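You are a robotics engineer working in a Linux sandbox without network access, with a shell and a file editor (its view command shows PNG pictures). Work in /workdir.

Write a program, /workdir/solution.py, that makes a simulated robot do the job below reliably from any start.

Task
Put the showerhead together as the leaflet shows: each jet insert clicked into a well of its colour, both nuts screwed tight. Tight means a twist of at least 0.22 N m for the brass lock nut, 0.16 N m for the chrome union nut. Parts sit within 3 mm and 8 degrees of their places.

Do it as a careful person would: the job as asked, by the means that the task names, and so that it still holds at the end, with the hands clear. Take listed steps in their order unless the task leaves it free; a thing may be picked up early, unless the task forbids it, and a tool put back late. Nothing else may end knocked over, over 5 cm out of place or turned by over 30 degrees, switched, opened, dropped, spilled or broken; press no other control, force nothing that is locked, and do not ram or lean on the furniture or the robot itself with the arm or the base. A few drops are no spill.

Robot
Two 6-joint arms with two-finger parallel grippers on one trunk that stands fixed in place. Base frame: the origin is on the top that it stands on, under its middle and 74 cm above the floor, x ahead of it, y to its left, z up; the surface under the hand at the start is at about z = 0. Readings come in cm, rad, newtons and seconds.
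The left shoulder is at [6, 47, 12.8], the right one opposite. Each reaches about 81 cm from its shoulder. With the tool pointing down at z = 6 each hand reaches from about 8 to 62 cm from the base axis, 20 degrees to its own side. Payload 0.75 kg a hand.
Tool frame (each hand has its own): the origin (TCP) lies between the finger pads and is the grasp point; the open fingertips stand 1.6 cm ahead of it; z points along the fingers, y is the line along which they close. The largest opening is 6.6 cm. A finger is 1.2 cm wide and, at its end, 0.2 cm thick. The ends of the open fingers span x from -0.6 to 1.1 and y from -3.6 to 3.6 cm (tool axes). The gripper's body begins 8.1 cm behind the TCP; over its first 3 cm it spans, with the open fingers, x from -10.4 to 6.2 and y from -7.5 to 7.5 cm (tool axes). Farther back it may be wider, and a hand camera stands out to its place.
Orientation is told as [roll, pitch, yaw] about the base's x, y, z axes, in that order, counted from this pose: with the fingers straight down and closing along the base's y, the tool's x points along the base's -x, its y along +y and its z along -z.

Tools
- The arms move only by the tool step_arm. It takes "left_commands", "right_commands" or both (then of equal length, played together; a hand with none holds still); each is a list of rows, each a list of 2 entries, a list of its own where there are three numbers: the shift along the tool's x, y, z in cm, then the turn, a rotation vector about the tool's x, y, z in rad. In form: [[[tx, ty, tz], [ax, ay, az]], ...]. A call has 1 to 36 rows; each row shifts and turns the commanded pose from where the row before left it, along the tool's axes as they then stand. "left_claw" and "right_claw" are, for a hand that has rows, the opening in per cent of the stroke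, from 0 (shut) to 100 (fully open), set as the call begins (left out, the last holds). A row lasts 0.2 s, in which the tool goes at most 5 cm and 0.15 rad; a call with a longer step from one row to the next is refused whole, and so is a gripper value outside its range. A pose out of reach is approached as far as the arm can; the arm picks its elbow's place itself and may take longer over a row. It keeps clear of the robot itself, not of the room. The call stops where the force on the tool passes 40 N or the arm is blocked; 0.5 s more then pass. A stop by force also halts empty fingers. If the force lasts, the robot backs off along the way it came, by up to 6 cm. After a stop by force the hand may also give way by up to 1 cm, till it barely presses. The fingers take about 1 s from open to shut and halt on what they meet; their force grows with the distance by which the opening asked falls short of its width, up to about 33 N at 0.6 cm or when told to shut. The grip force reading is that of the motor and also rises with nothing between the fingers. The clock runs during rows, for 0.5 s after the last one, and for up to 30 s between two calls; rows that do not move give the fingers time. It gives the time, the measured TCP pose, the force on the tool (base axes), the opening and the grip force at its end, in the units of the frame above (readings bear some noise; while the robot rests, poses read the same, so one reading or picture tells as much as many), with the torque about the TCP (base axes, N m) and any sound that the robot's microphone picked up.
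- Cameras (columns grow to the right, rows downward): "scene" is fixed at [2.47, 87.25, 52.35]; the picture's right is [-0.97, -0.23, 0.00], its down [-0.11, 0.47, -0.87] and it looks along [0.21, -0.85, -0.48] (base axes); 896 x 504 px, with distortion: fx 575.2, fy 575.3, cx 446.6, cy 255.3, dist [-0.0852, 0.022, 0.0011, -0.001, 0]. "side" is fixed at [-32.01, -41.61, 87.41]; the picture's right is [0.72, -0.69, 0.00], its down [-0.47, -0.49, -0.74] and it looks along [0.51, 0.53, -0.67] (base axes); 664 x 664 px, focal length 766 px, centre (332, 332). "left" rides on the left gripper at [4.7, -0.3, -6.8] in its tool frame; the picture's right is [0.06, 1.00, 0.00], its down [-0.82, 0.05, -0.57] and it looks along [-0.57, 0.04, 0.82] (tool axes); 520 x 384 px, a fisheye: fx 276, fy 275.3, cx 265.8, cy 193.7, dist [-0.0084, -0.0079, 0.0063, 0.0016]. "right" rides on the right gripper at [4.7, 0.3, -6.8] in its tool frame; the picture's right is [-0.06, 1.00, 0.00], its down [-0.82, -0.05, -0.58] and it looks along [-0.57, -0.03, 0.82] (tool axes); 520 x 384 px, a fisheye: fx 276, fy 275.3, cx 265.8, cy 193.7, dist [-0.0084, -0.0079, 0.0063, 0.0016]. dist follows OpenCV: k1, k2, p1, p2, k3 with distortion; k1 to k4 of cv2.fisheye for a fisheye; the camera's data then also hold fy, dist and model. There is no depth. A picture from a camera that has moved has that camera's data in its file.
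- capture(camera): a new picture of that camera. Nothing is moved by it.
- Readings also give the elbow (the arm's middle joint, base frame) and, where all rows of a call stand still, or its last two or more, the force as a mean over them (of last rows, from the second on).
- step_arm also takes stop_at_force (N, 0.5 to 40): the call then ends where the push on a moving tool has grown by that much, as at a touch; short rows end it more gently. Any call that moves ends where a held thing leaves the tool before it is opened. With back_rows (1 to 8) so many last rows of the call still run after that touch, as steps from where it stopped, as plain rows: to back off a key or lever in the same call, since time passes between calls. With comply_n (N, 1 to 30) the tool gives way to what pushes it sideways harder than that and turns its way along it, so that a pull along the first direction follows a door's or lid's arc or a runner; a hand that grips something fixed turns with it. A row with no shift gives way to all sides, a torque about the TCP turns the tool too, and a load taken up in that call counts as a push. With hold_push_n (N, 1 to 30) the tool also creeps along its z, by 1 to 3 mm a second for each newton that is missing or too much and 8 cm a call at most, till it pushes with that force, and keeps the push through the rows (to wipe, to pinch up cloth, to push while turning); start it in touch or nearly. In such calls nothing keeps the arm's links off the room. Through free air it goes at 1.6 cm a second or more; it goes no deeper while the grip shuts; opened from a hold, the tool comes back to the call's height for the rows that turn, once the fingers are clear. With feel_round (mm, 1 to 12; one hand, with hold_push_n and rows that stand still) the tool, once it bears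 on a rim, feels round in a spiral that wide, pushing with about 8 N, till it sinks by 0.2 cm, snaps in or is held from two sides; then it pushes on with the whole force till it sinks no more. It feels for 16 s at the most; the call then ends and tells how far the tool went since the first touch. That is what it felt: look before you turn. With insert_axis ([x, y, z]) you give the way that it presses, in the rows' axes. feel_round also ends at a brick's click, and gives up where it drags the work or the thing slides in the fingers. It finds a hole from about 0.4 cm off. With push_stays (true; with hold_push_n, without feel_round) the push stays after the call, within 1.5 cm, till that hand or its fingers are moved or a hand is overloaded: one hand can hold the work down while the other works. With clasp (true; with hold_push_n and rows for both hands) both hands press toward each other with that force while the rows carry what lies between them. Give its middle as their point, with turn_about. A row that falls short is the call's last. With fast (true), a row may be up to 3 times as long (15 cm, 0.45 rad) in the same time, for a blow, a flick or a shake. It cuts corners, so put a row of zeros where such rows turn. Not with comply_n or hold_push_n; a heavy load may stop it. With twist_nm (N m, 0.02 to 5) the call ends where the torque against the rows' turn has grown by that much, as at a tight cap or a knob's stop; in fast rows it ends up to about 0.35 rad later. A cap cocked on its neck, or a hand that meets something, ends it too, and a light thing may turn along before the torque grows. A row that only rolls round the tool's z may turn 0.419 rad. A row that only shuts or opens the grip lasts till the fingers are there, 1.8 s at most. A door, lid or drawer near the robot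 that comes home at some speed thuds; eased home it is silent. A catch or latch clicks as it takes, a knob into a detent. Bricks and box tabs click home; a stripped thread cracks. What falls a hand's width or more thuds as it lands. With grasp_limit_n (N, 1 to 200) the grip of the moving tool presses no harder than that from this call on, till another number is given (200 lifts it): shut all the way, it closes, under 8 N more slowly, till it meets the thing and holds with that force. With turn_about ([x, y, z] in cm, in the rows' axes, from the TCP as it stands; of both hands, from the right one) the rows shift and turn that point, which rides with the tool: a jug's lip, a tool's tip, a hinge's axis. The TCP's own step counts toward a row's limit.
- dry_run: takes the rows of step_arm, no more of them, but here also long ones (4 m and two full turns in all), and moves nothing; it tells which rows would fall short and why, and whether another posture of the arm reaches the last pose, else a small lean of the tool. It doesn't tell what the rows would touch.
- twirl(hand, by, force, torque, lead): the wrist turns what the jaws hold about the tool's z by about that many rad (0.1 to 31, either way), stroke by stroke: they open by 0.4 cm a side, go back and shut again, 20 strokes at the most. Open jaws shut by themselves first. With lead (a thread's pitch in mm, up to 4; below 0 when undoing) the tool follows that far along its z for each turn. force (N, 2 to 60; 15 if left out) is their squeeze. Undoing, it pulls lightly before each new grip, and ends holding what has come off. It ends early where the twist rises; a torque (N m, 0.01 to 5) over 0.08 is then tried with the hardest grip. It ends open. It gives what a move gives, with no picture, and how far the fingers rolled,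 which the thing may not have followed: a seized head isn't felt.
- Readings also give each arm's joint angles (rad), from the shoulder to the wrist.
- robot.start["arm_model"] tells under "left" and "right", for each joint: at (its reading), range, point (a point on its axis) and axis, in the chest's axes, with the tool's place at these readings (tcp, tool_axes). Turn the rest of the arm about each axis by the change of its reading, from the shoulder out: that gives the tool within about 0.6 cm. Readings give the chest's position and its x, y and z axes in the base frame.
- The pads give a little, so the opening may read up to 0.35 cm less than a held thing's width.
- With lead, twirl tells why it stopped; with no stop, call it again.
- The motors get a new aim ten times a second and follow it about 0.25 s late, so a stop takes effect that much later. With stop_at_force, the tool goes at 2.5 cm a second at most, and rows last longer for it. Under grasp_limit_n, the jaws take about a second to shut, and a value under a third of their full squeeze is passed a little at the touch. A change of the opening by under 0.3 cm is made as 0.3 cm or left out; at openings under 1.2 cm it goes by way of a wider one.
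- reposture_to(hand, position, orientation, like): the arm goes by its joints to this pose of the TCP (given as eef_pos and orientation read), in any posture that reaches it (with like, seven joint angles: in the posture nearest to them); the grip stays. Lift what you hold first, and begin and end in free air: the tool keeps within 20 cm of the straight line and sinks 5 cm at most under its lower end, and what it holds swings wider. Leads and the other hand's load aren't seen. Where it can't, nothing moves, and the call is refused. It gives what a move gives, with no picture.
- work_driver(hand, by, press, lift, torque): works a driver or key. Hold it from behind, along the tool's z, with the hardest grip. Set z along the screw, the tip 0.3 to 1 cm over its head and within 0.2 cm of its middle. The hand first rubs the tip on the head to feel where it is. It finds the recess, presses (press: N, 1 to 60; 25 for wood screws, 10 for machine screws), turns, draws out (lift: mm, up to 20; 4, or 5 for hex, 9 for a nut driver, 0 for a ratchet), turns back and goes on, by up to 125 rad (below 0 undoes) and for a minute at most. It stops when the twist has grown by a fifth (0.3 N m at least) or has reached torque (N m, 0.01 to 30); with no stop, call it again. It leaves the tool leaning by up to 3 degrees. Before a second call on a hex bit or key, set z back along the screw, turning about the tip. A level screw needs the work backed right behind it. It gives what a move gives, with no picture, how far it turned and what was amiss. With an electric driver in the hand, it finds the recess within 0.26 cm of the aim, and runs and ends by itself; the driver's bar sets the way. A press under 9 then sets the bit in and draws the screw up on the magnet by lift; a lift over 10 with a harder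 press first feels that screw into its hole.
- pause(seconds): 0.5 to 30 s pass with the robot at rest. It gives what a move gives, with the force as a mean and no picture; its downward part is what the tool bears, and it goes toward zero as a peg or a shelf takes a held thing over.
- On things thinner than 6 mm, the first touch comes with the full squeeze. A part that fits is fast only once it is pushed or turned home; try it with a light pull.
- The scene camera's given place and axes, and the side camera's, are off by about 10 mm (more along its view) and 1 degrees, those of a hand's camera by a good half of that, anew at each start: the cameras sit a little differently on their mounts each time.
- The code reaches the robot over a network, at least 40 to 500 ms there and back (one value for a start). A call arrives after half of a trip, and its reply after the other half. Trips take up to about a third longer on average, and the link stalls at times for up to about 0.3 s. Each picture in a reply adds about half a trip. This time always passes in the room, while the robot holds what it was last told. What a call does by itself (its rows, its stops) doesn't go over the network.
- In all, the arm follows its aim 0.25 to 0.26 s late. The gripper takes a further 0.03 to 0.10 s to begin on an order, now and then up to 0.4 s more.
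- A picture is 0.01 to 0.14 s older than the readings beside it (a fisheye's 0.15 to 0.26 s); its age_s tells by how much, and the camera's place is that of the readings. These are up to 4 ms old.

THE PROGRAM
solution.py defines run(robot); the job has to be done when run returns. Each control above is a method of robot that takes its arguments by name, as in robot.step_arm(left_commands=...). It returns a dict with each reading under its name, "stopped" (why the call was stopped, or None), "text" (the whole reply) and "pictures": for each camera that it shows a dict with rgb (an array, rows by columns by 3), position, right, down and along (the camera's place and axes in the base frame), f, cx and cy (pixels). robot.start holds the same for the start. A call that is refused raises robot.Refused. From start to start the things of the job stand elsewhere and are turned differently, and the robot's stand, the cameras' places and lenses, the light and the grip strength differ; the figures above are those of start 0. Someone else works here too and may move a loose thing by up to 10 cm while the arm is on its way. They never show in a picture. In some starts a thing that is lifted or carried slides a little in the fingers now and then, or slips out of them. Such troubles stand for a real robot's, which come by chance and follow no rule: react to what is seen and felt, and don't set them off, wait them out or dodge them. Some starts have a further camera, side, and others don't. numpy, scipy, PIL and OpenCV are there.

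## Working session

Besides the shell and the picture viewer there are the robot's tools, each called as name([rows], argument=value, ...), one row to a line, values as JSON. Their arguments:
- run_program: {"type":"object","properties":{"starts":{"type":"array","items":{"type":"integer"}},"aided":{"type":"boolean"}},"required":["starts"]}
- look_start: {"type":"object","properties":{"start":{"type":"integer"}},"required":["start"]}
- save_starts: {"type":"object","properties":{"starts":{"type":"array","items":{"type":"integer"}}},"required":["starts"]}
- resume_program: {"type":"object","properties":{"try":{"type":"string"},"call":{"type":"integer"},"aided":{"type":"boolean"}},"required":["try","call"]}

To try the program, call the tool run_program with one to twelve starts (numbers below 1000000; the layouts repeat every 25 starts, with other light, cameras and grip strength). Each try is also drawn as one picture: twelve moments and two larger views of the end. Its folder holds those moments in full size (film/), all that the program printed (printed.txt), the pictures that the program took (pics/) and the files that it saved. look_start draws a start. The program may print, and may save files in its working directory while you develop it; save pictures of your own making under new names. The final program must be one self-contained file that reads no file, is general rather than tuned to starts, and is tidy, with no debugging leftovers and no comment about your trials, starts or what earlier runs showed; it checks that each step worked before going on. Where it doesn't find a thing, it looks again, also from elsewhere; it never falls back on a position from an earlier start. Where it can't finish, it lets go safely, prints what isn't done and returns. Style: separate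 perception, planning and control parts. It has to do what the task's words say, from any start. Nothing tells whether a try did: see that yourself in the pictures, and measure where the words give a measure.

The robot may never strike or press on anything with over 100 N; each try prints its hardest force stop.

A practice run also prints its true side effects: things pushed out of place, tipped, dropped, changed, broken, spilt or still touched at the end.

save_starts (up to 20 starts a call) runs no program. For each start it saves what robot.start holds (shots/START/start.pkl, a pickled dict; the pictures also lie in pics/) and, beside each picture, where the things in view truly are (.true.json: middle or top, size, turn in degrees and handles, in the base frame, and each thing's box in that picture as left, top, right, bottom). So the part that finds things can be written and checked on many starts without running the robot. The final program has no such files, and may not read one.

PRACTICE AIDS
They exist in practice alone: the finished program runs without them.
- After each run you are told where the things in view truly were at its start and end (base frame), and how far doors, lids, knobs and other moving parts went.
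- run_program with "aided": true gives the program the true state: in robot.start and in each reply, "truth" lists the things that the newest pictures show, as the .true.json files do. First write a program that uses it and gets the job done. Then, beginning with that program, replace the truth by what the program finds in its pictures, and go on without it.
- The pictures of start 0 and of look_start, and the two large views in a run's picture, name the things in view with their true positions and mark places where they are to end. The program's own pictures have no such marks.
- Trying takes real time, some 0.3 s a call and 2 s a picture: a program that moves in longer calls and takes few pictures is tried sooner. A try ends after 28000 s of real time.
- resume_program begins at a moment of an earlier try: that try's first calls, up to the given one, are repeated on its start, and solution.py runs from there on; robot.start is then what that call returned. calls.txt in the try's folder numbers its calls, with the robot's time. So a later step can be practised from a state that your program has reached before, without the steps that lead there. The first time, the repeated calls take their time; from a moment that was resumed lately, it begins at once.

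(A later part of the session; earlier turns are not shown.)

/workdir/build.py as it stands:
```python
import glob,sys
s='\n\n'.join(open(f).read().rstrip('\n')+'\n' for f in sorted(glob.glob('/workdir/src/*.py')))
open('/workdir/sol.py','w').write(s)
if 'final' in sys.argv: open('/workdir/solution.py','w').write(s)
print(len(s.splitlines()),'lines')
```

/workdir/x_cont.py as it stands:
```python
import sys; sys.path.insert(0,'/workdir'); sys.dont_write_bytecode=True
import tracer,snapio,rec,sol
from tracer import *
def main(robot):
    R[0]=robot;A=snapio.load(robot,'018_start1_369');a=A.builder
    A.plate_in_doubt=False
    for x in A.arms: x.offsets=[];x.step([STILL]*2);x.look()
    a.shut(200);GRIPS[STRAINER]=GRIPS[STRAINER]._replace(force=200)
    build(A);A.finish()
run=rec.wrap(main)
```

```bash
cd /workdir && sed -i 's/patch(Arm,.lower.,after=lambda r,a,\*x:/patch(Arm,"lower",after=lambda r,a,*x,**k:/; s/patch(Arm,.settle.,after=lambda r,a,\*x:/patch(Arm,"settle",after=lambda r,a,*x,**k:/' tracer.py && grep -n "lower\|settle" tracer.py && python3 build.py && cp x_cont.py solution.py && cat src/70_handling.py src/75_assembly.py src/80_job.py
```

```text
48:patch(Arm,"lower",after=lambda r,a,*x,**k:f"{r}{state(a)}")
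51:patch(Arm,"settle",after=lambda r,a,*x,**k:f"{r}" if np.abs(r).max()>.12 else None)
2116 lines
# =============================================================================
# Control: looking round, and taking and putting down parts
# =============================================================================

# Where to look for the face plate, and from which sides: distance, turn, pitch and roll.
PLATE_SEARCH = ((32.0, 8.0), (32.0, 24.0), (32.0, -8.0), (20.0, 8.0), (44.0, 12.0))
CALIBRATION_VIEWS = {"left": ((19, -70, 0, 0), (19, 70, 10, 0), (19, 0, -25, 0), (19, 0, 10, 22)),
                     "right": ((19, -45, 0, 0), (19, 45, 0, 0), (19, 0, -25, 0), (19, 0, 0, 22))}


class Handling:
    """Both arms, of which one works while the other is parked. The builder mounts; the helper passes parts to it."""

    def __init__(self, robot):
        self.builder, self.helper = self.arms = Arm(robot, "left"), Arm(robot, "right")
        self.world = World([arm.model.shoulder for arm in self.arms])
        self.at_work = list(self.arms)

    def go(self, arm, posture, opening=None):
        """Takes an arm to a posture by a clear way."""
        for other in self.at_work:
            if other is not arm:
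                self.travel(other, parking_place(other.model))
        self.at_work = [arm]
        self.travel(arm, posture, opening)

    def travel(self, arm, posture, opening=None):
        points = hand_points(round(max(arm.opening, opening or 0.0), 1))
        if arm.load is not None:
            points = np.vstack([points, apply(arm.load.hold, arm.load.shape.surface)])
        way = None if posture is None else route(arm.model, Space(self.world), arm.joints, posture, points)
        if way is None:
            raise Trouble(f"the {arm.side} arm has no clear way")
        arrived = arm.travel(way, 1.0 if arm.load is None else 0.7, opening=opening, rest=1)
        self.check_grip(arm)
        if not arrived:
            raise Trouble(f"the {arm.side} arm was stopped on its way")

    def finish(self):
        """Puts down what is still held, and takes the hands clear."""
        for arm in self.arms:
            with contextlib.suppress(Trouble):
                if arm.load is not None:
                    self.put_down(arm)
            with contextlib.suppress(Trouble):
                if arm in self.at_work:
                    self.travel(arm, parking_place(arm.model))

    def look_at(self, arm, target, sides):
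        """A view of the target from the first of these sides where the hand has room."""
        postures = (viewpoint(arm.model, target, *side) for side in sides)
        space, points = Space(self.world), hand_points(FULL_OPENING)
        self.go(arm, first(posture for posture in postures if posture is not None
                           and space.gap(apply(arm.model.tool(posture), points)) > 1.2), None if arm.load else FULL_OPENING)
        return arm.look()

    def calibrate(self):
        """Finds the kit, and with it each arm's errors."""
        calibration = Calibration()
        for arm in self.arms:
            for (x, y), turn in zip(PLATE_SEARCH * 2, itertools.cycle((0, 30, -30))):
                target = np.array([x, y, WELL_TOP]) if self.world.kit is None else self.world.kit.stem(WELL_TOP)
                view = self.look_at(arm, target, [(25, turn, 15)])
                if calibration.add_fingers(view) and calibration.add_kit(view):
                    break
            else:
                raise Trouble(f"the {arm.side} hand's camera does not show the face plate")
            self.world.kit = calibration.kit
            for distance, turn, pitch, roll in CALIBRATION_VIEWS[arm.side]:
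                for extra in (0, 15, -15):
                    side = (distance + abs(extra) / 5, turn + extra, pitch, roll)
                    if calibration.add_kit(self.look_at(arm, calibration.kit.stem(WELL_TOP), [side])):
                        break

    def search(self, shapes, most_looks):
        """Looks round until none of these shapes is missing."""
        for count in range(most_looks):
            if not set(shapes) & set(self.world.missing()):
                return
            arm, spot = next_look(self.world, self.arms, self.at_work)
            turn = 0 if count < 12 else (35, -35, 0)[count % 3]
            self.world.count_look(spot)
            with contextlib.suppress(Trouble):
                self.world.update(self.look_at(arm, spot, [(26, turn), (26, 0), (28, 60), (28, -60), (28, 130, 0), (28, -130, 0)]))

    def look_closely(self, part):
        """Makes sure of how a part lies or leans, by a near view of its top."""
        middle = part.shape.middle(part.pose)
        arm = self.builder if flat_distance(middle, self.builder.model.shoulder) < 54 else self.helper
        facing = bearing(-part.pose[:3, 2]) - bearing(middle - arm.model.shoulder)
        sides = [(distance, np.degrees(wrapped(facing + aside)), -10) for distance in (15, 17.5)
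                 for aside in (0.0, 0.6, -0.6, np.pi, 1.2, -1.2)]
        seen = self.world.inspect(self.look_at(arm, middle, sides + [(24, 0)]), part)
        if seen is not None:
            self.world.replace(seen, seen._replace(distance=min(seen.distance, NEAR)))

    def choose(self, shapes, failed):
        """The part of one of these shapes that is easiest to take, and how to take it."""
        for _ in range(6):
            self.search(shapes, 40)
            parts = [part for shape in shapes for part in self.world.found(shape)[:self.world.left_to_mount(shape)]]
            doubtful = [part for part in parts if tilt_of(part.pose) > 3.0 and part.distance > NEAR]
            if not doubtful:
                break
            for part in doubtful:
                self.look_closely(part)
        plans, models = [], [arm.model for arm in self.arms]
        for part in sorted(parts, key=lambda part: tilt_of(part.pose)):
            grasp = Planner(self.world, self.builder.model, part).grasp(models, part.pose, failed)
            plans += [] if grasp is None else [(part, grasp)]
            if grasp is not None and grasp.cost < 0.3:
                break
        if not plans:
            raise Trouble("it cannot be taken where it lies" if parts else "it is not to be found")
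        return min(plans, key=lambda plan: plan[1].cost)

    def fetch(self, shapes):
        """Gets a part of one of these shapes into the builder's hand, in a hold from above."""
        failed = []
        for _ in range(14):
            for arm in self.arms:
                if arm.load is not None and (arm is self.helper or abs(slant_of(arm.load.hold)) > UPRIGHT):
                    self.put_down(arm)
            if self.builder.load is not None:
                return
            part, grasp = self.choose(shapes, failed)
            try:
                self.take(self.builder if grasp.model is self.builder.model else self.helper, part, grasp)
            except Trouble as trouble:
                print(f"{part.shape.name}: {trouble}")
                failed.append(grasp.tool)
        raise Trouble("it could not be taken")

    def take(self, arm, part, grasp):
        """Takes a part up, unless a near look shows that it is not where it was."""
        shape = part.shape
        self.go(arm, arm.model.readings_for(backed_off(grasp.tool, grasp.hover)), grasp.opening)
        view = arm.look()
        seen = self.world.inspect(view, part)
        self.world.update(view)
        if seen is None or moved(part, seen):
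            return
        tool = tool_for(grasp.hold, seen.pose, grasp.tool[:3, :3])
        if not self.close_in(arm, tool):
            arm.move(backed_off(tool, grasp.hover), SLOW)
            raise Trouble("the fingers do not get round it")
        if shape is WASHER and seen.level < self.world.kit.place[2] + BOARD_TOP + 0.3:
            arm.lower(tool, (-0.1, -0.2, -0.3, -0.4), 3.0)
            arm.relax()
        hold = inverse(arm.pose) @ seen.pose
        arm.shut(GRIPS[shape].force)
        if not fits_between(shape, arm.opening):
            arm.open(grasp.opening)
            arm.move(backed_off(tool, grasp.hover), SLOW)
            raise Trouble("the fingers missed it")
        self.world.clear(seen)
        arm.load = Load(shape, shifted(hold, [0.0, -shape.middle(hold)[1], 0.0]))
        self.lift(arm, 3.5)
        self.check_hold(arm)

    @staticmethod
    def close_in(arm, tool):
        """Brings the open fingers round a part, along their length; tells whether they got there freely."""
        for distance, pace in ((0.7, SLOW), (0.3, CREEP), (0.0, CREEP)):
            if not arm.move(backed_off(tool, distance), pace) or -arm.force @ tool[:3, 2] > 10.0:
                return False
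        return np.linalg.norm(arm.settle(apply(tool, FINGERTIP), FINGERTIP, (0.1, 0.15))) < 0.4

    def lift(self, arm, height):
        start = arm.pose
        arm.move(shifted(start, 0.5 * UP), 2 * CREEP)
        arm.travel(raised(arm.model, arm.joints, start[2, 3] + height)[-1:], SLOW, rest=1)
        self.check_grip(arm)

    def check_grip(self, arm):
        if arm.load is not None and not fits_between(arm.load.shape, arm.opening):
            self.world.look_again(arm.pose[:3, 3] * [1, 1, 0])
            name, arm.load = arm.load.shape.name, None
            raise Trouble(f"the {name} slipped out of the fingers")

    def check_hold(self, arm, least_slip=0.0):
        """Sees how the part now lies in the fingers."""
        self.check_grip(arm)
        hold, share = fit_held(arm.look(), *arm.load)
        if share > 0.3 and np.linalg.norm((hold - arm.load.hold)[:3, 3]) >= least_slip:
            arm.load = arm.load._replace(hold=hold)
        return arm.load.hold

    def put_down(self, arm):
        """Lets go of the held part on a free spot, standing if that can be."""
        shape, hold = arm.load
        planner = Planner(self.world, self.builder.model, Part(shape, arm.pose @ hold))
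        placing = planner.placing(arm.model, hold) or planner.any_placing(arm.model, hold)
        if placing is None:
            raise Trouble(f"there is no room to put down the {shape.name}")
        self.go(arm, arm.model.readings_for(shifted(placing.tool, 1.5 * UP)))
        level, hold = shape.lowest(placing.rest), self.check_hold(arm)
        tool = lowered(placing.tool, arm.load, level)
        arm.move(shifted(tool, 0.7 * UP), SLOW / 2)
        arm.lower(tool, (0.35, 0.1, -0.1, -0.3), 3.5)
        self.check_grip(arm)
        arm.open(min(arm.opening + 1.6, FULL_OPENING))
        self.lift(arm, 3.5)
        part = Part(shape, placing.rest, level, World.FOUND + 0.01, 2 * NEAR)
        self.world.loose.append(part)
        if tilt_of(tool @ hold) > 5.0:
            self.world.inspect(self.look_at(arm, shape.middle(part.pose), [(17, turn) for turn in (0, 60, -60)]), part)
# =============================================================================
# Control: mounting the parts
# =============================================================================

# The twist that a nut needs, in N m, and its thread's pitch.
THREADS = {LOCK_NUT: (0.22, 0.14), UNION_NUT: (0.16, 0.16)}
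# How far the wrist turns a nut in one stroke, and how far it twists a part to and fro that sticks; in rad.
STROKE, SWAY = 4.8, 0.4
# Where to try a part in turn, as shifts from where its place is seen to be.
TRIALS = [np.zeros(3)] * 2 + [size * heading(np.radians(turn)) for size, turns in ((0.15, (0, 180, 90, 270)), (0.28, (45, 225, 135, 315)))
                              for turn in turns]


class Assembly(Handling):
    """Builds the showerhead up on its face plate."""

    def __init__(self, robot):
        super().__init__(robot)
        self.stack, self.plate_in_doubt = None, False

    def prepare(self):
        self.calibrate()
        self.stack = Stack(self.world.kit)
        self.search(PARTS_LIST, 24)
        self.stack.measure(self.look_at_stack(WELL_TOP))

    def look_at_stack(self, height, turn=0):
        """Two slanting views of the plate's axis at this height, from both sides of a turn."""
        arm, target = self.builder, apply(self.stack.pose, height * UP)
        nearer = np.sign(wrapped(bearing(-arm.pose[:3, 0]) - bearing(target - arm.model.shoulder))) or 1.0
        return [self.look_at(arm, target, [(distance, turn + side * 50, -10) for distance in (16, 18, 20, 22)])
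                for side in (nearer, -nearer)]

    def mount(self):
        """Mounts the part in the builder's hand, and sees that it is home."""
        arm, shape = self.builder, self.builder.load.shape
        if self.plate_in_doubt:
            self.stack.measure(self.look_at_stack(SEATS[shape].entry + 3.0))
        yaw, self.plate_in_doubt = mounting_yaw(arm.model, self.stack, shape), True
        self.go(arm, arm.model.readings_for(self.tool_over_place(SEATS[shape].entry + 1.3, yaw)))
        self.set_in(yaw)
        if shape in INSERTS.values():
            self.click_in(shape, yaw)
        else:
            arm.open(arm.opening + GRIPS[shape].width / 2.5)
        if shape in THREADS:
            self.screw_on(shape)
        self.lift(arm, 3.5)
        self.confirm(shape)

    def tool_over_place(self, height, yaw, shift=0.0):
        """The tool pose that has the foot of the builder's load at this height over its place."""
        shape, hold = self.builder.load
        return tool_for(hold, shifted(self.stack.target(shape, height), shift), tool_axes(yaw))

    def set_in(self, yaw):
        """Lowers the held part onto its place, until it rests there. Rubber only slides on while it is twisted."""
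        arm, shape = self.builder, self.builder.load.shape
        seat, sway = SEATS[shape], 0.0 if shape in INSERTS.values() else SWAY
        for shift in TRIALS:
            foot = self.check_hold(arm)[:3, 3]
            tool = self.tool_over_place(0.0, yaw, shift)
            for height in (0.8, 0.5, 0.25):
                arm.move(shifted(tool, (seat.entry + height) * UP), CREEP)
            arm.settle(apply(tool, foot) + (seat.entry + 0.25) * UP, foot, (0.08, 0.2))
            arm.lower(tool, descent(seat), sway=sway * (shape is WASHER))
            if self.height_of_load() > seat.rest + 0.22 and shape is not WASHER:
                arm.push(10.0)
                arm.lower(tool, [height for height in descent(seat) if height < self.height_of_load() - 0.2], 8.0, sway)
            self.check_hold(arm, least_slip=0.35)
            if self.height_of_load() < seat.rest + 0.25:
                return
            arm.relax()
            arm.move(self.tool_over_place(seat.entry + 1.3, yaw), SLOW / 2, rest=1)
        raise Trouble("it does not go onto its place")

    def height_of_load(self):
        return apply(inverse(self.stack.pose), (self.builder.pose @ self.builder.load.hold)[:3, 3])[2]

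    def click_in(self, shape, yaw):
        """Presses the insert that rests in its well until it clicks: held at first, and then with shut fingertips."""
        arm, snaps = self.builder, self.builder.snaps
        self.press(snaps, 26.0)
        arm.open(arm.opening + 1.0)
        if arm.snaps > snaps:
            return
        top = self.stack.target(shape, SEATS[shape].rest + shape.height)[:3, 3]
        tool = frame(top - tool_axes(yaw) @ FINGERTIP, tool_axes(yaw))
        arm.move(shifted(tool, 1.0 * UP), SLOW / 2)
        arm.step([STILL] * 5, 0.6)
        arm.move(shifted(tool, 0.4 * UP), CREEP)
        arm.settle(top + 0.4 * UP, FINGERTIP, (0.12, 0.2))
        arm.lower(tool, (0.1, -0.15, -0.4, -0.6))
        self.press(snaps, 31.0)
        arm.relax()

    def press(self, snaps, most):
        """Presses down ever harder, until one more snap is heard or the force has grown to most."""
        arm = self.builder
        for _ in range(7):
            if arm.snaps > snaps or arm.force[2] > most or not arm.push(min(max(arm.force[2], 8.0) + 9.0, most + 5.0)):
                return

    def screw_on(self, shape):
        """Turns the nut that rests on its thread, stroke by stroke, until it is tight."""
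        arm, (needed, pitch), seat = self.builder, THREADS[shape], SEATS[shape]
        height, nearly_tight, free = seat.rest, False, []
        for _ in range(16):
            height = self.grip_nut(shape, height)
            if nearly_tight:
                twist = self.tighten(1.55 * needed, np.median(free))
                nearly_tight = twist > 0.65 * needed
                if twist > 1.25 * needed:
                    arm.open(arm.opening + 1.3)
                    return
            else:
                nearly_tight = not self.turn_nut(pitch, free)
            arm.open(arm.opening + 1.3)
        raise Trouble("it does not get tight")

    def grip_nut(self, shape, height):
        """Grips the nut round the wrist's own axis, with the wrist turned back; gives the nut's height."""
        arm = self.builder
        arm.travel([np.r_[arm.joints[:5], STROKE / 2]], 1.25, rest=1)
        fit = self.stack.sight([arm.look()], shape, height)
        if fit.share > 0.4:
            height = float(np.clip(fit.pose[2, 3] - self.stack.pose[2, 3], SEATS[shape].home, SEATS[shape].rest + 0.3))
        foot = (fit.pose if fit.share > 0.4 else self.stack.target(shape, height))[:3, 3]
        tips = np.r_[foot[:2], self.stack.pose[2, 3] + height + GRIPS[shape].tips]
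        axes = turn_onto(arm.pose[:3, 2], -UP) @ arm.pose[:3, :3]
        arm.move(frame(tips + FINGERTIP[2] * UP, axes), CREEP)
        arm.settle(tips, FINGERTIP * UP, (0.08, 0.12))
        arm.shut(GRIPS[shape].force)
        return height

    def turn_nut(self, pitch, free):
        """One stroke, sinking with the thread; tells whether it ran freely to its end, and notes the twist of that."""
        arm, start = self.builder, self.builder.joints
        end = arm.model.readings_for(shifted(arm.pose, -(0.04 + pitch * STROKE / (2 * np.pi)) * UP), start, slack=True)
        for quarter in np.array_split(np.linspace(start, end - [0, 0, 0, 0, 0, STROKE], 49)[1:], 4):
            if not arm.follow(quarter, twist_nm=0.1):
                free += [0.1] * (not free)
                return False
            free.append(arm.twist)
        return True

    def tighten(self, goal, free):
        """Turns on in small steps until the twist beyond that of a free run reaches goal; gives the most that it did."""
        arm, most = self.builder, 0.0
        for step in range(36):
            arm.command([arm.aim - [0, 0, 0, 0, 0, 0.04]])
            most = max(most, arm.twist - free)
            if most >= goal or (step > 12 and most < 0.4 * goal):
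                break
        return most

    def confirm(self, shape):
        """Sees that the part just mounted is at its place, and where the plate now is."""
        home = SEATS[shape].home
        self.world.mounted.append(Part(shape, self.stack.target(shape, home)))
        for turn, least in ((0, 0.4), (35, 0.4), (-35, 0.3)):
            views = self.look_at_stack(home + shape.height / 2, turn)
            fit = self.stack.sight(views, shape, home)
            if fit.share < least or not self.stack.seats(shape, fit.pose):
                fit = self.stack.sight_astray(views, shape)
            if fit.share > least and self.stack.seats(shape, fit.pose):
                self.stack.add(shape)
                self.plate_in_doubt = not self.stack.measure(views)
                return
            if fit.share > 0.55:
                break
        self.world.mounted.pop()
        if fit.share > least:
            self.world.loose.append(Part(shape, fit.pose, shape.lowest(fit.pose), World.FOUND + 0.01, NEAR))
        raise Trouble("it sits crooked" if fit.share > least else "it is not seen at its place")
# =============================================================================
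# The job
# =============================================================================

def mount_next(assembly):
    """Mounts the part that is next in the leaflet's order, the inserts in any order; tells whether that worked."""
    left = assembly.world.to_mount()
    shapes = [shape for shape in INSERTS.values() if shape in left] or left[:1]
    for _ in range(5):
        try:
            assembly.fetch(shapes)
            assembly.mount()
            return True
        except Trouble as trouble:
            print(f"{' or '.join(shape.name for shape in shapes)}: {trouble}")
    return False


def build(assembly):
    while assembly.world.to_mount() and mount_next(assembly):
        pass


def run(robot):
    assembly = Assembly(robot)
    try:
        assembly.prepare()
        build(assembly)
    except Trouble as trouble:
        print(trouble)
    assembly.finish()
    left = [shape.name for shape in assembly.world.to_mount()]
    print("Not mounted: " + ", ".join(left) if left else "The showerhead is put together.")
```

resume_program(try="018_start1", call=369, aided=true)

```text
start 1: the program ran to its end; ended at 1695 s after 355 calls; force stops 0; side effects: none; picture: runs/024_start1/film.png
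truly, at the start (base frame, cm): spreader disc middle [38.6, 39.5, 1.8], turned -59.0 degrees; back shell middle [39.2, -11.5, 3.3], turned -90.0 degrees; rubber washer middle [41.5, 22.5, 2.1], turned -90.0 degrees; red strainer middle [7.7, 23.9, 0.7], turned -35.0 degrees; brass swivel middle [28.8, 46.7, 1.1], turned 8.0 degrees; orange jet insert middle [14.1, 2.9, 1.0], turned 118.0 degrees; green jet insert middle [28.0, -2.5, 1.9], turned -90.0 degrees; orange jet insert middle [18.4, -1.9, 1.4], turned -167.0 degrees; green jet insert middle [21.6, -19.2, 1.9], turned -70.0 degrees; orange jet insert middle [20.8, 14.4, 1.9], turned -24.0 degrees; green jet insert middle [20.7, 9.6, 1.9], turned 164.0 degrees; brass lock nut middle [26.3, 35.9, 2.2], turned 174.0 degrees; chrome union nut middle [23.4, 23.5, 2.5], turned -178.0 degrees; orange t-shirt middle [35.6, 61.8, 3.2], its own corners (two of the hem, then the upper outer ends) [[36.0, 53.9, 0.1], [35.2, 61.1, 0.1], [45.4, 66.7, 0.1], [27.9, 56.3, 0.1]], the middle of its top edge [37.9, 70.2, 0.5], 20% lying open; face plate middle [33.1, 10.0, 4.6], turned -90.0 degrees; blue work board middle [33.0, 10.0, 1.1], turned -90.0 degrees
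truly, at the end (base frame, cm): back shell middle [34.1, 9.9, 4.4], turned -57.0 degrees; rubber washer middle [34.1, 10.0, 6.9], turned -110.0 degrees; red strainer middle [34.1, 9.9, 10.0], turned -6.0 degrees; brass swivel middle [34.1, 9.9, 11.8], turned -57.0 degrees; brass lock nut middle [34.1, 9.9, 8.5], turned 138.0 degrees; chrome union nut middle [34.1, 9.9, 10.5], turned 126.0 degrees; orange t-shirt middle [35.6, 61.8, 3.2], its own corners (two of the hem, then the upper outer ends) [[36.0, 53.9, 0.1], [35.2, 61.1, 0.1], [45.4, 66.7, 0.1], [27.9, 56.3, 0.1]], the middle of its top edge [37.9, 70.2, 0.5], 20% lying open; face plate middle [33.0, 9.9, 4.6], turned -91.0 degrees; blue work board middle [32.9, 10.1, 1.1], turned -90.0 degrees; tap lever middle [20.2, 56.0, -19.5], turned -90.0 degrees; basin tap middle [19.4, 31.5, -15.2], turned -90.0 degrees; brass nut middle [14.0, 46.5, -19.8], turned -90.0 degrees
```

```bash
cd /workdir && cut -c1-220 runs/024_start1/out.txt | grep -v "step ->" | head -150; cat runs/024_start1/printed.txt | tail
```

```text
[5 t848]  shut ->  foot[33.73 10.27  9.69] F[-0.34  0.64  0.46] o3.17 snaps6
[5 t848]  mount rubber washer P[33.86 10.17  6.73]
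[7 t848]   fit_held -> [0.09 0.01 1.73] sl-2.9 => [0.09 0.01 1.73] sl-2.9 share0.69 err[-0.14  0.09 -0.05] T2
[15 t882]   lower -> True foot[33.86 10.18  6.6 ] F[0.17 0.48 6.92] o3.17 snaps6
[16 t882]   fit_held -> [0.09 0.01 1.73] sl-2.9 => [0.15 0.05 1.57] sl-7.4 share0.35 err[-0.15  0.15  0.09] T0
[24 t882]   sight -> <fit [33.85 10.23  6.65] t0.6 share0.62> err[-0.16  0.13 -0.09] T0
[24 t882]   measure -> True [33.89 10.23  0.05] yaw0.1
[24 t882]  take <brass lock nut [25.99 35.91  2.19] t0 h101 s0.79 d24 err[-0.31  0.01 -0.01] T0><grasp c0.0 L slant-0 tilt0 yaw-29>
[26 t882]   inspect -> <brass lock nut [25.98 35.97  2.18] t0 h16 s0.83 d11 err[-0.32  0.07 -0.02] T0>
[30 t914]   shut ->  tip[25.88 35.95  1.33] F[ 0.45 -0.25  4.07] o3.67 snaps6
[33 t914]   fit_held -> [0.23 0.   2.11] sl0.1 => [0.24 0.03 2.06] sl1.0 share0.78 err[-0.3   0.05 -0.09] T0
[33 t914]  mount brass lock nut P[33.89 10.23  7.55]
[35 t914]   fit_held -> [0.24 0.03 2.06] sl1.0 => [0.25 0.03 2.06] sl1.1 share0.69 err[-0.19  0.03 -0.07] T0
[38 t930]   settle -> [-0.01 -0.07 -0.14]
[42 t939]   lower -> True foot[33.92 10.22  7.59] F[ 0.14 -0.28  6.21] o3.65 snaps6
[43 t939]   fit_held -> [0.25 0.03 2.06] sl1.1 => [0.23 0.04 2.07] sl2.2 share0.69 err[-0.14  0.1   0.  ] T0
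[47 t939]   sight -> <fit [33.89 10.25  7.64] t1.1 share0.68> err[-0.21  0.17  0.04] T0
[49 t954]   shut ->  tip[33.85  9.86  8.23] F[-1.92  2.89 -0.17] o3.7 snaps6
[53 t968]   turn_nut -> True [0.02 0.06 0.05 0.03] tip[34.28 10.16  8.15] F[ 1.5 -1.5 -2.3] o3.7 snaps6 j6 -2.39
[57 t968]   sight -> <fit [33.93 10.29  7.51] t0.1 share0.66> err[-0.17  0.19  0.01] T0
[59 t984]   shut ->  tip[33.88 10.14  8.02] F[ 1.24 -1.74  1.63] o3.7 snaps6
[63 t998]   turn_nut -> True [ 0.07 -0.01  0.09  0.05] tip[34.11 10.31  7.9 ] F[-0.5 -1.8  2.1] o3.7 snaps6 j6 -2.40
[67 t998]   sight -> <fit [33.96 10.37  7.39] t1.0 share0.70> err[-0.24  0.19 -0.01] T0
[69 t1014]   shut ->  tip[33.93 10.07  8.03] F[-0.34  1.03  0.46] o3.7 snaps6
[73 t1029]   turn_nut -> True [0.04 0.04 0.03 0.03] tip[34.22 10.28  7.92] F[ 2.5 -4.1 -0.1] o3.7 snaps6 j6 -2.40
[78 t1029]   sight -> <fit [33.93 10.36  7.28] t1.0 share0.76> err[-0.17  0.18 -0.02] T0
[81 t1048]   shut ->  tip[33.93  9.99  7.93] F[-0.66  1.05  1.05] o3.63 snaps6
[85 t1062]   turn_nut -> False [0.03 0.05 0.04 0.05] tip[34.26 10.39  7.82] F[ 0.3  0.5 -1.5] o3.61 snaps6 j6 -2.03
[89 t1062]   sight -> <fit [33.97 10.34  7.19] t1.2 share0.75> err[-0.22  0.17 -0.01] T0
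[98 t1090]   shut ->  tip[33.92 10.04  7.91] F[ 1.7  -1.57 -0.24] o3.7 snaps6
[107 t1100]   tighten -> free 0.04 goal 0.34 got 0.38 tip[33.74  9.99  7.98] F[ 0.8 -2.3  0.3] o3.61 snaps6 j6 2.11
[115 t1100]   sight -> <fit [33.78 10.11  7.2 ] t0.6 share0.81> err[-0.21  0.1   0.  ] T0
[115 t1100]   measure -> True [33.79 10.1   0.02] yaw0.1
[115 t1100]  take <red strainer [ 7.42 23.9   0.73] t0 h-99 s0.93 d27 err[-0.28 -0.    0.03] T0><grasp c0.0 L slant-0 tilt0 yaw-86>
[117 t1100]   inspect -> <red strainer [ 7.51 23.94  0.79] t0 h118 s0.92 d11 err[-0.19  0.04  0.09] T0>
[121 t1132]   shut ->  tip[ 7.51 24.12  0.73] F[0.52 0.31 3.84] o1.17 snaps6
[124 t1132]   fit_held -> [0.19 0.   2.27] sl0.2 => [0.16 0.01 2.42] sl12.1 share0.76 err[-0.19 -0.18 -0.14] T0
[124 t1132]  put_down  foot[ 7.51 23.96  3.38] F[ 0.1 -0.4 -1.6] o1.17 snaps6
[126 t1132]   fit_held -> [0.16 0.01 2.42] sl12.1 => [0.13 0.01 2.45] sl11.7 share0.95 err[-0.27 -0.14 -0.12] T2
[131 t1151]   lower -> False foot[ 7.79 23.1  -0.07] F[-0.18 -0.31  0.94] o1.17 snaps6
[136 t1151]   inspect -> <red strainer [ 7.78 23.17  0.71] t0 h59 s0.99 d16 err[-0.22 -0.03  0.01] T0>
[136 t1151]  take <red strainer [ 7.78 23.17  0.71] t0 h59 s0.99 d16 err[-0.22 -0.03  0.01] T0><grasp c0.0 L slant-0 tilt0 yaw-86>
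[138 t1151]   inspect -> <red strainer [ 7.78 23.16  0.75] t0 h80 s0.94 d11 err[-0.22 -0.04  0.05] T0>
[142 t1172]   shut ->  tip[ 7.81 23.05  0.63] F[ 0.25 -0.72  5.89] o1.17 snaps6
[145 t1172]   fit_held -> [ 0.34 -0.    2.23] sl-0.0 => [0.35 0.01 2.26] sl0.0 share0.77 err[-0.24 -0.11 -0.04] T1
[145 t1172]  mount red strainer P[33.8  10.1   9.32]
[147 t1172]   fit_held -> [0.35 0.01 2.26] sl0.0 => [0.37 0.01 2.37] sl8.3 share0.83 err[-0.07 -0.08 -0.07] T2
[154 t1201]   lower -> True foot[33.82 10.1   9.34] F[-0.13 -0.33  6.34] o1.17 snaps6
[155 t1201]   fit_held -> [0.37 0.01 2.37] sl8.3 => [ 0.32 -0.    2.4 ] sl8.2 share0.60 err[-0.06 -0.04 -0.09] T8
[163 t1201]   sight -> <fit [33.71 10.17  9.44] t1.7 share0.72> err[-0.16  0.07  0.13] T0
[163 t1201]   measure -> True [33.79 10.12  0.03] yaw0.1
[163 t1201]  take <brass swivel [28.45 46.77  1.12] t97 h87 s0.85 d16 err[-0.35  0.07  0.02] T98><grasp c7.2 L slant-105 tilt8 yaw-93>
[165 t1201]   inspect -> <brass swivel [28.45 46.72  1.08] t98 h87 s0.90 d11 err[-0.35  0.02 -0.02] T98>
[169 t1252]   shut ->  tip[28.37 45.87  0.58] F[ 0.32 -0.54  2.07] o2.2 snaps6
[172 t1252]   fit_held -> [-0.89  0.01  0.73] sl-105.0 => [-0.83  0.01  0.62] sl-105.2 share0.66 err[-0.35  0.08  0.1 ] T97
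[172 t1252]  put_down  foot[28.23 44.8   5.09] F[ 0.2 -1.  -1.7] o2.2 snaps6
[175 t1252]   fit_held -> [-0.83  0.01  0.62] sl-105.2 => [-0.83  0.01  0.64] sl-104.8 share0.70 err[-0.31  0.11  0.12] T97
[179 t1277]   lower -> True foot[31.26 45.87  1.42] F[-0.64  0.    8.87] o2.2 snaps6
[185 t1277]   inspect -> <brass swivel [30.02 44.13  1.01] t97 h-127 s0.95 d17 err[-0.28  0.03 -0.09] T98>
[185 t1277]  take <brass swivel [30.02 44.13  1.01] t97 h-127 s0.95 d17 err[-0.28  0.03 -0.09] T98><grasp c5.7 L slant-54 tilt43 yaw53>
[187 t1277]   inspect -> <brass swivel [29.9  44.1   1.13] t97 h-127 s0.86 d12 err[-0.4   0.    0.03] T98>
[191 t1323]   shut ->  tip[30.56 45.09  0.79] F[-0.17 -1.36  2.71] o2.2 snaps6
[194 t1323]   fit_held -> [-0.82  0.    1.86] sl-54.2 => [-0.86  0.01  1.84] sl-54.5 share0.66 err[-0.38  0.09  0.11] T98
[194 t1323]  put_down  foot[31.11 46.15  5.21] F[-0.7 -0.1 -3.3] o2.2 snaps6
[196 t1323]   fit_held -> [-0.86  0.01  1.84] sl-54.5 => [-0.86  0.02  1.82] sl-54.6 share0.80 err[-0.38  0.04  0.19] T17
[199 t1342]   lower -> True foot[31.33 45.77  0.46] F[-0.52  0.34  5.77] o2.2 snaps6
[205 t1342]   inspect -> <brass swivel [31.85 45.33  2.3 ] t0 h57 s0.93 d17 err[-0.35  0.03  0.1 ] T0>
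[205 t1342]  take <brass swivel [31.85 45.33  2.3 ] t0 h57 s0.93 d17 err[-0.35  0.03  0.1 ] T0><grasp c0.0 L slant-0 tilt0 yaw-4>
[207 t1342]   inspect -> <brass swivel [31.82 45.36  2.33] t0 h83 s0.97 d12 err[-0.38  0.06  0.13] T0>
[211 t1368]   shut ->  tip[31.72 45.39  2.53] F[ 0.09 -0.54  3.21] o1.45 snaps6
[214 t1368]   fit_held -> [ 0.3  -0.    4.09] sl0.2 => [0.24 0.01 4.06] sl0.4 share0.89 err[-0.34  0.11  0.05] T0
[214 t1368]  mount brass swivel P[33.79 10.12  9.58]
[216 t1368]   fit_held -> [0.24 0.01 4.06] sl0.4 => [0.25 0.01 4.05] sl0.3 share0.73 err[-0.15  0.09  0.05] T1
[224 t1397]   lower -> True foot[33.79 10.08  9.6 ] F[-0.09  1.19  5.33] o1.45 snaps6
[225 t1397]   fit_held -> [0.25 0.01 4.05] sl0.3 => [ 0.25 -0.02  4.02] sl0.1 share0.75 err[-0.22  0.1   0.03] T1
[233 t1397]   sight -> <fit [33.74 10.11  9.63] t0.4 share0.74> err[-0.25  0.11  0.03] T0
[233 t1397]   measure -> True [33.79 10.1   0.08] yaw0.1
[233 t1397]  take <chrome union nut [23.13 23.47  2.48] t0 h-163 s0.79 d18 err[-0.27 -0.03 -0.02] T0><grasp c0.0 L slant-0 tilt0 yaw-54>
[235 t1397]   inspect -> <chrome union nut [23.1  23.61  2.55] t0 h-76 s0.84 d11 err[-0.3   0.11  0.05] T0>
[242 t1435]   shut ->  tip[22.93 23.76  2.04] F[0.13 0.51 3.11] o3.67 snaps6
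[245 t1435]   fit_held -> [ 0.23 -0.01  2.72] sl0.1 => [-0.1   0.06  2.83] sl-1.9 share0.69 err[-0.17 -0.06 -0.11] T0
[245 t1435]  mount chrome union nut P[33.79 10.1   9.43]
[247 t1435]   fit_held -> [-0.1   0.06  2.83] sl-1.9 => [0.12 0.02 2.71] sl-0.3 share0.67 err[-0.18  0.03  0.01] T1
[260 t1476]   lower -> True foot[33.76 10.11  9.35] F[-1.17  1.42  7.  ] o3.67 snaps6
[261 t1476]   fit_held -> [0.12 0.02 2.71] sl-0.3 => [ 0.14 -0.    2.71] sl0.2 share0.57 err[-0.21  0.11  0.04] T0
[265 t1476]   sight -> <fit [33.83 10.12  9.36] t1.2 share0.63> err[-0.2   0.13  0.06] T0
[268 t1492]   shut ->  tip[33.78  9.95 10.57] F[ 1.43 -2.41 -0.06] o3.65 snaps6
[272 t1506]   turn_nut -> True [0.06 0.04 0.05 0.04] tip[34.07 10.14 10.41] F[-1.4 -1.   2.3] o3.59 snaps6 j6 -2.39
[276 t1506]   sight -> <fit [33.85 10.2   9.29] t0.1 share0.66> err[-0.15  0.11  0.09] T0
[282 t1530]   shut ->  tip[33.76  9.88 10.5 ] F[-0.19 -0.02  2.92] o3.63 snaps6
[286 t1544]   turn_nut -> True [0.03 0.07 0.03 0.02] tip[34.15 10.15 10.4 ] F[ 1.3 -2.2 -3.4] o3.59 snaps6 j6 -2.40
[290 t1544]   sight -> <fit [33.89 10.23  9.16] t1.4 share0.68> err[-0.15  0.13  0.05] T0
[295 t1565]   shut ->  tip[33.76  9.92 10.29] F[ 1.4  -2.16 -0.12] o3.65 snaps6
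[299 t1579]   turn_nut -> True [0.02 0.06 0.03 0.05] tip[34.19 10.12 10.16] F[ 2.  -3.3  8.5] o3.59 snaps6 j6 -2.41
[303 t1579]   sight -> <fit [33.85 10.2   9.04] t0.8 share0.68> err[-0.17  0.11  0.04] T0
[309 t1603]   shut ->  tip[33.78  9.91 10.18] F[-1.08  0.86 -0.01] o3.65 snaps6
[313 t1617]   turn_nut -> True [0.01 0.06 0.04 0.05] tip[34.15 10.14 10.07] F[ 1.1 -0.3  8.9] o3.65 snaps6 j6 -2.41
[317 t1617]   sight -> <fit [33.84 10.22  8.96] t0.1 share0.71> err[-0.16  0.12  0.06] T0
[319 t1634]   shut ->  tip[33.82  9.87 10.3 ] F[-1.53  2.31  0.  ] o3.7 snaps6
[320 t1636]   turn_nut -> False [0.01 0.06 0.04 0.05] tip[33.64  9.95 10.28] F[-0.7  0.7 -1.8] o3.7 snaps6 j6 1.84
[324 t1636]   sight -> <fit [33.84 10.21  8.95] t0.2 share0.67> err[-0.16  0.11  0.05] T0
[331 t1655]   shut ->  tip[33.87  9.9  10.2 ] F[ 1.59 -2.32 -0.12] o3.7 snaps6
[346 t1672]   tighten -> free 0.04 goal 0.25 got 0.25 tip[33.8  10.05 10.36] F[ 1.7 -3.4 -0.1] o3.59 snaps6 j6 1.84
[354 t1672]   sight -> <fit [33.9 10.   8.9] t0.9 share0.67> err[-0.18  0.11 -0.  ] T0
[354 t1672]   measure -> False [33.79 10.1   0.08] yaw0.1
real 1316 cpu 46
```

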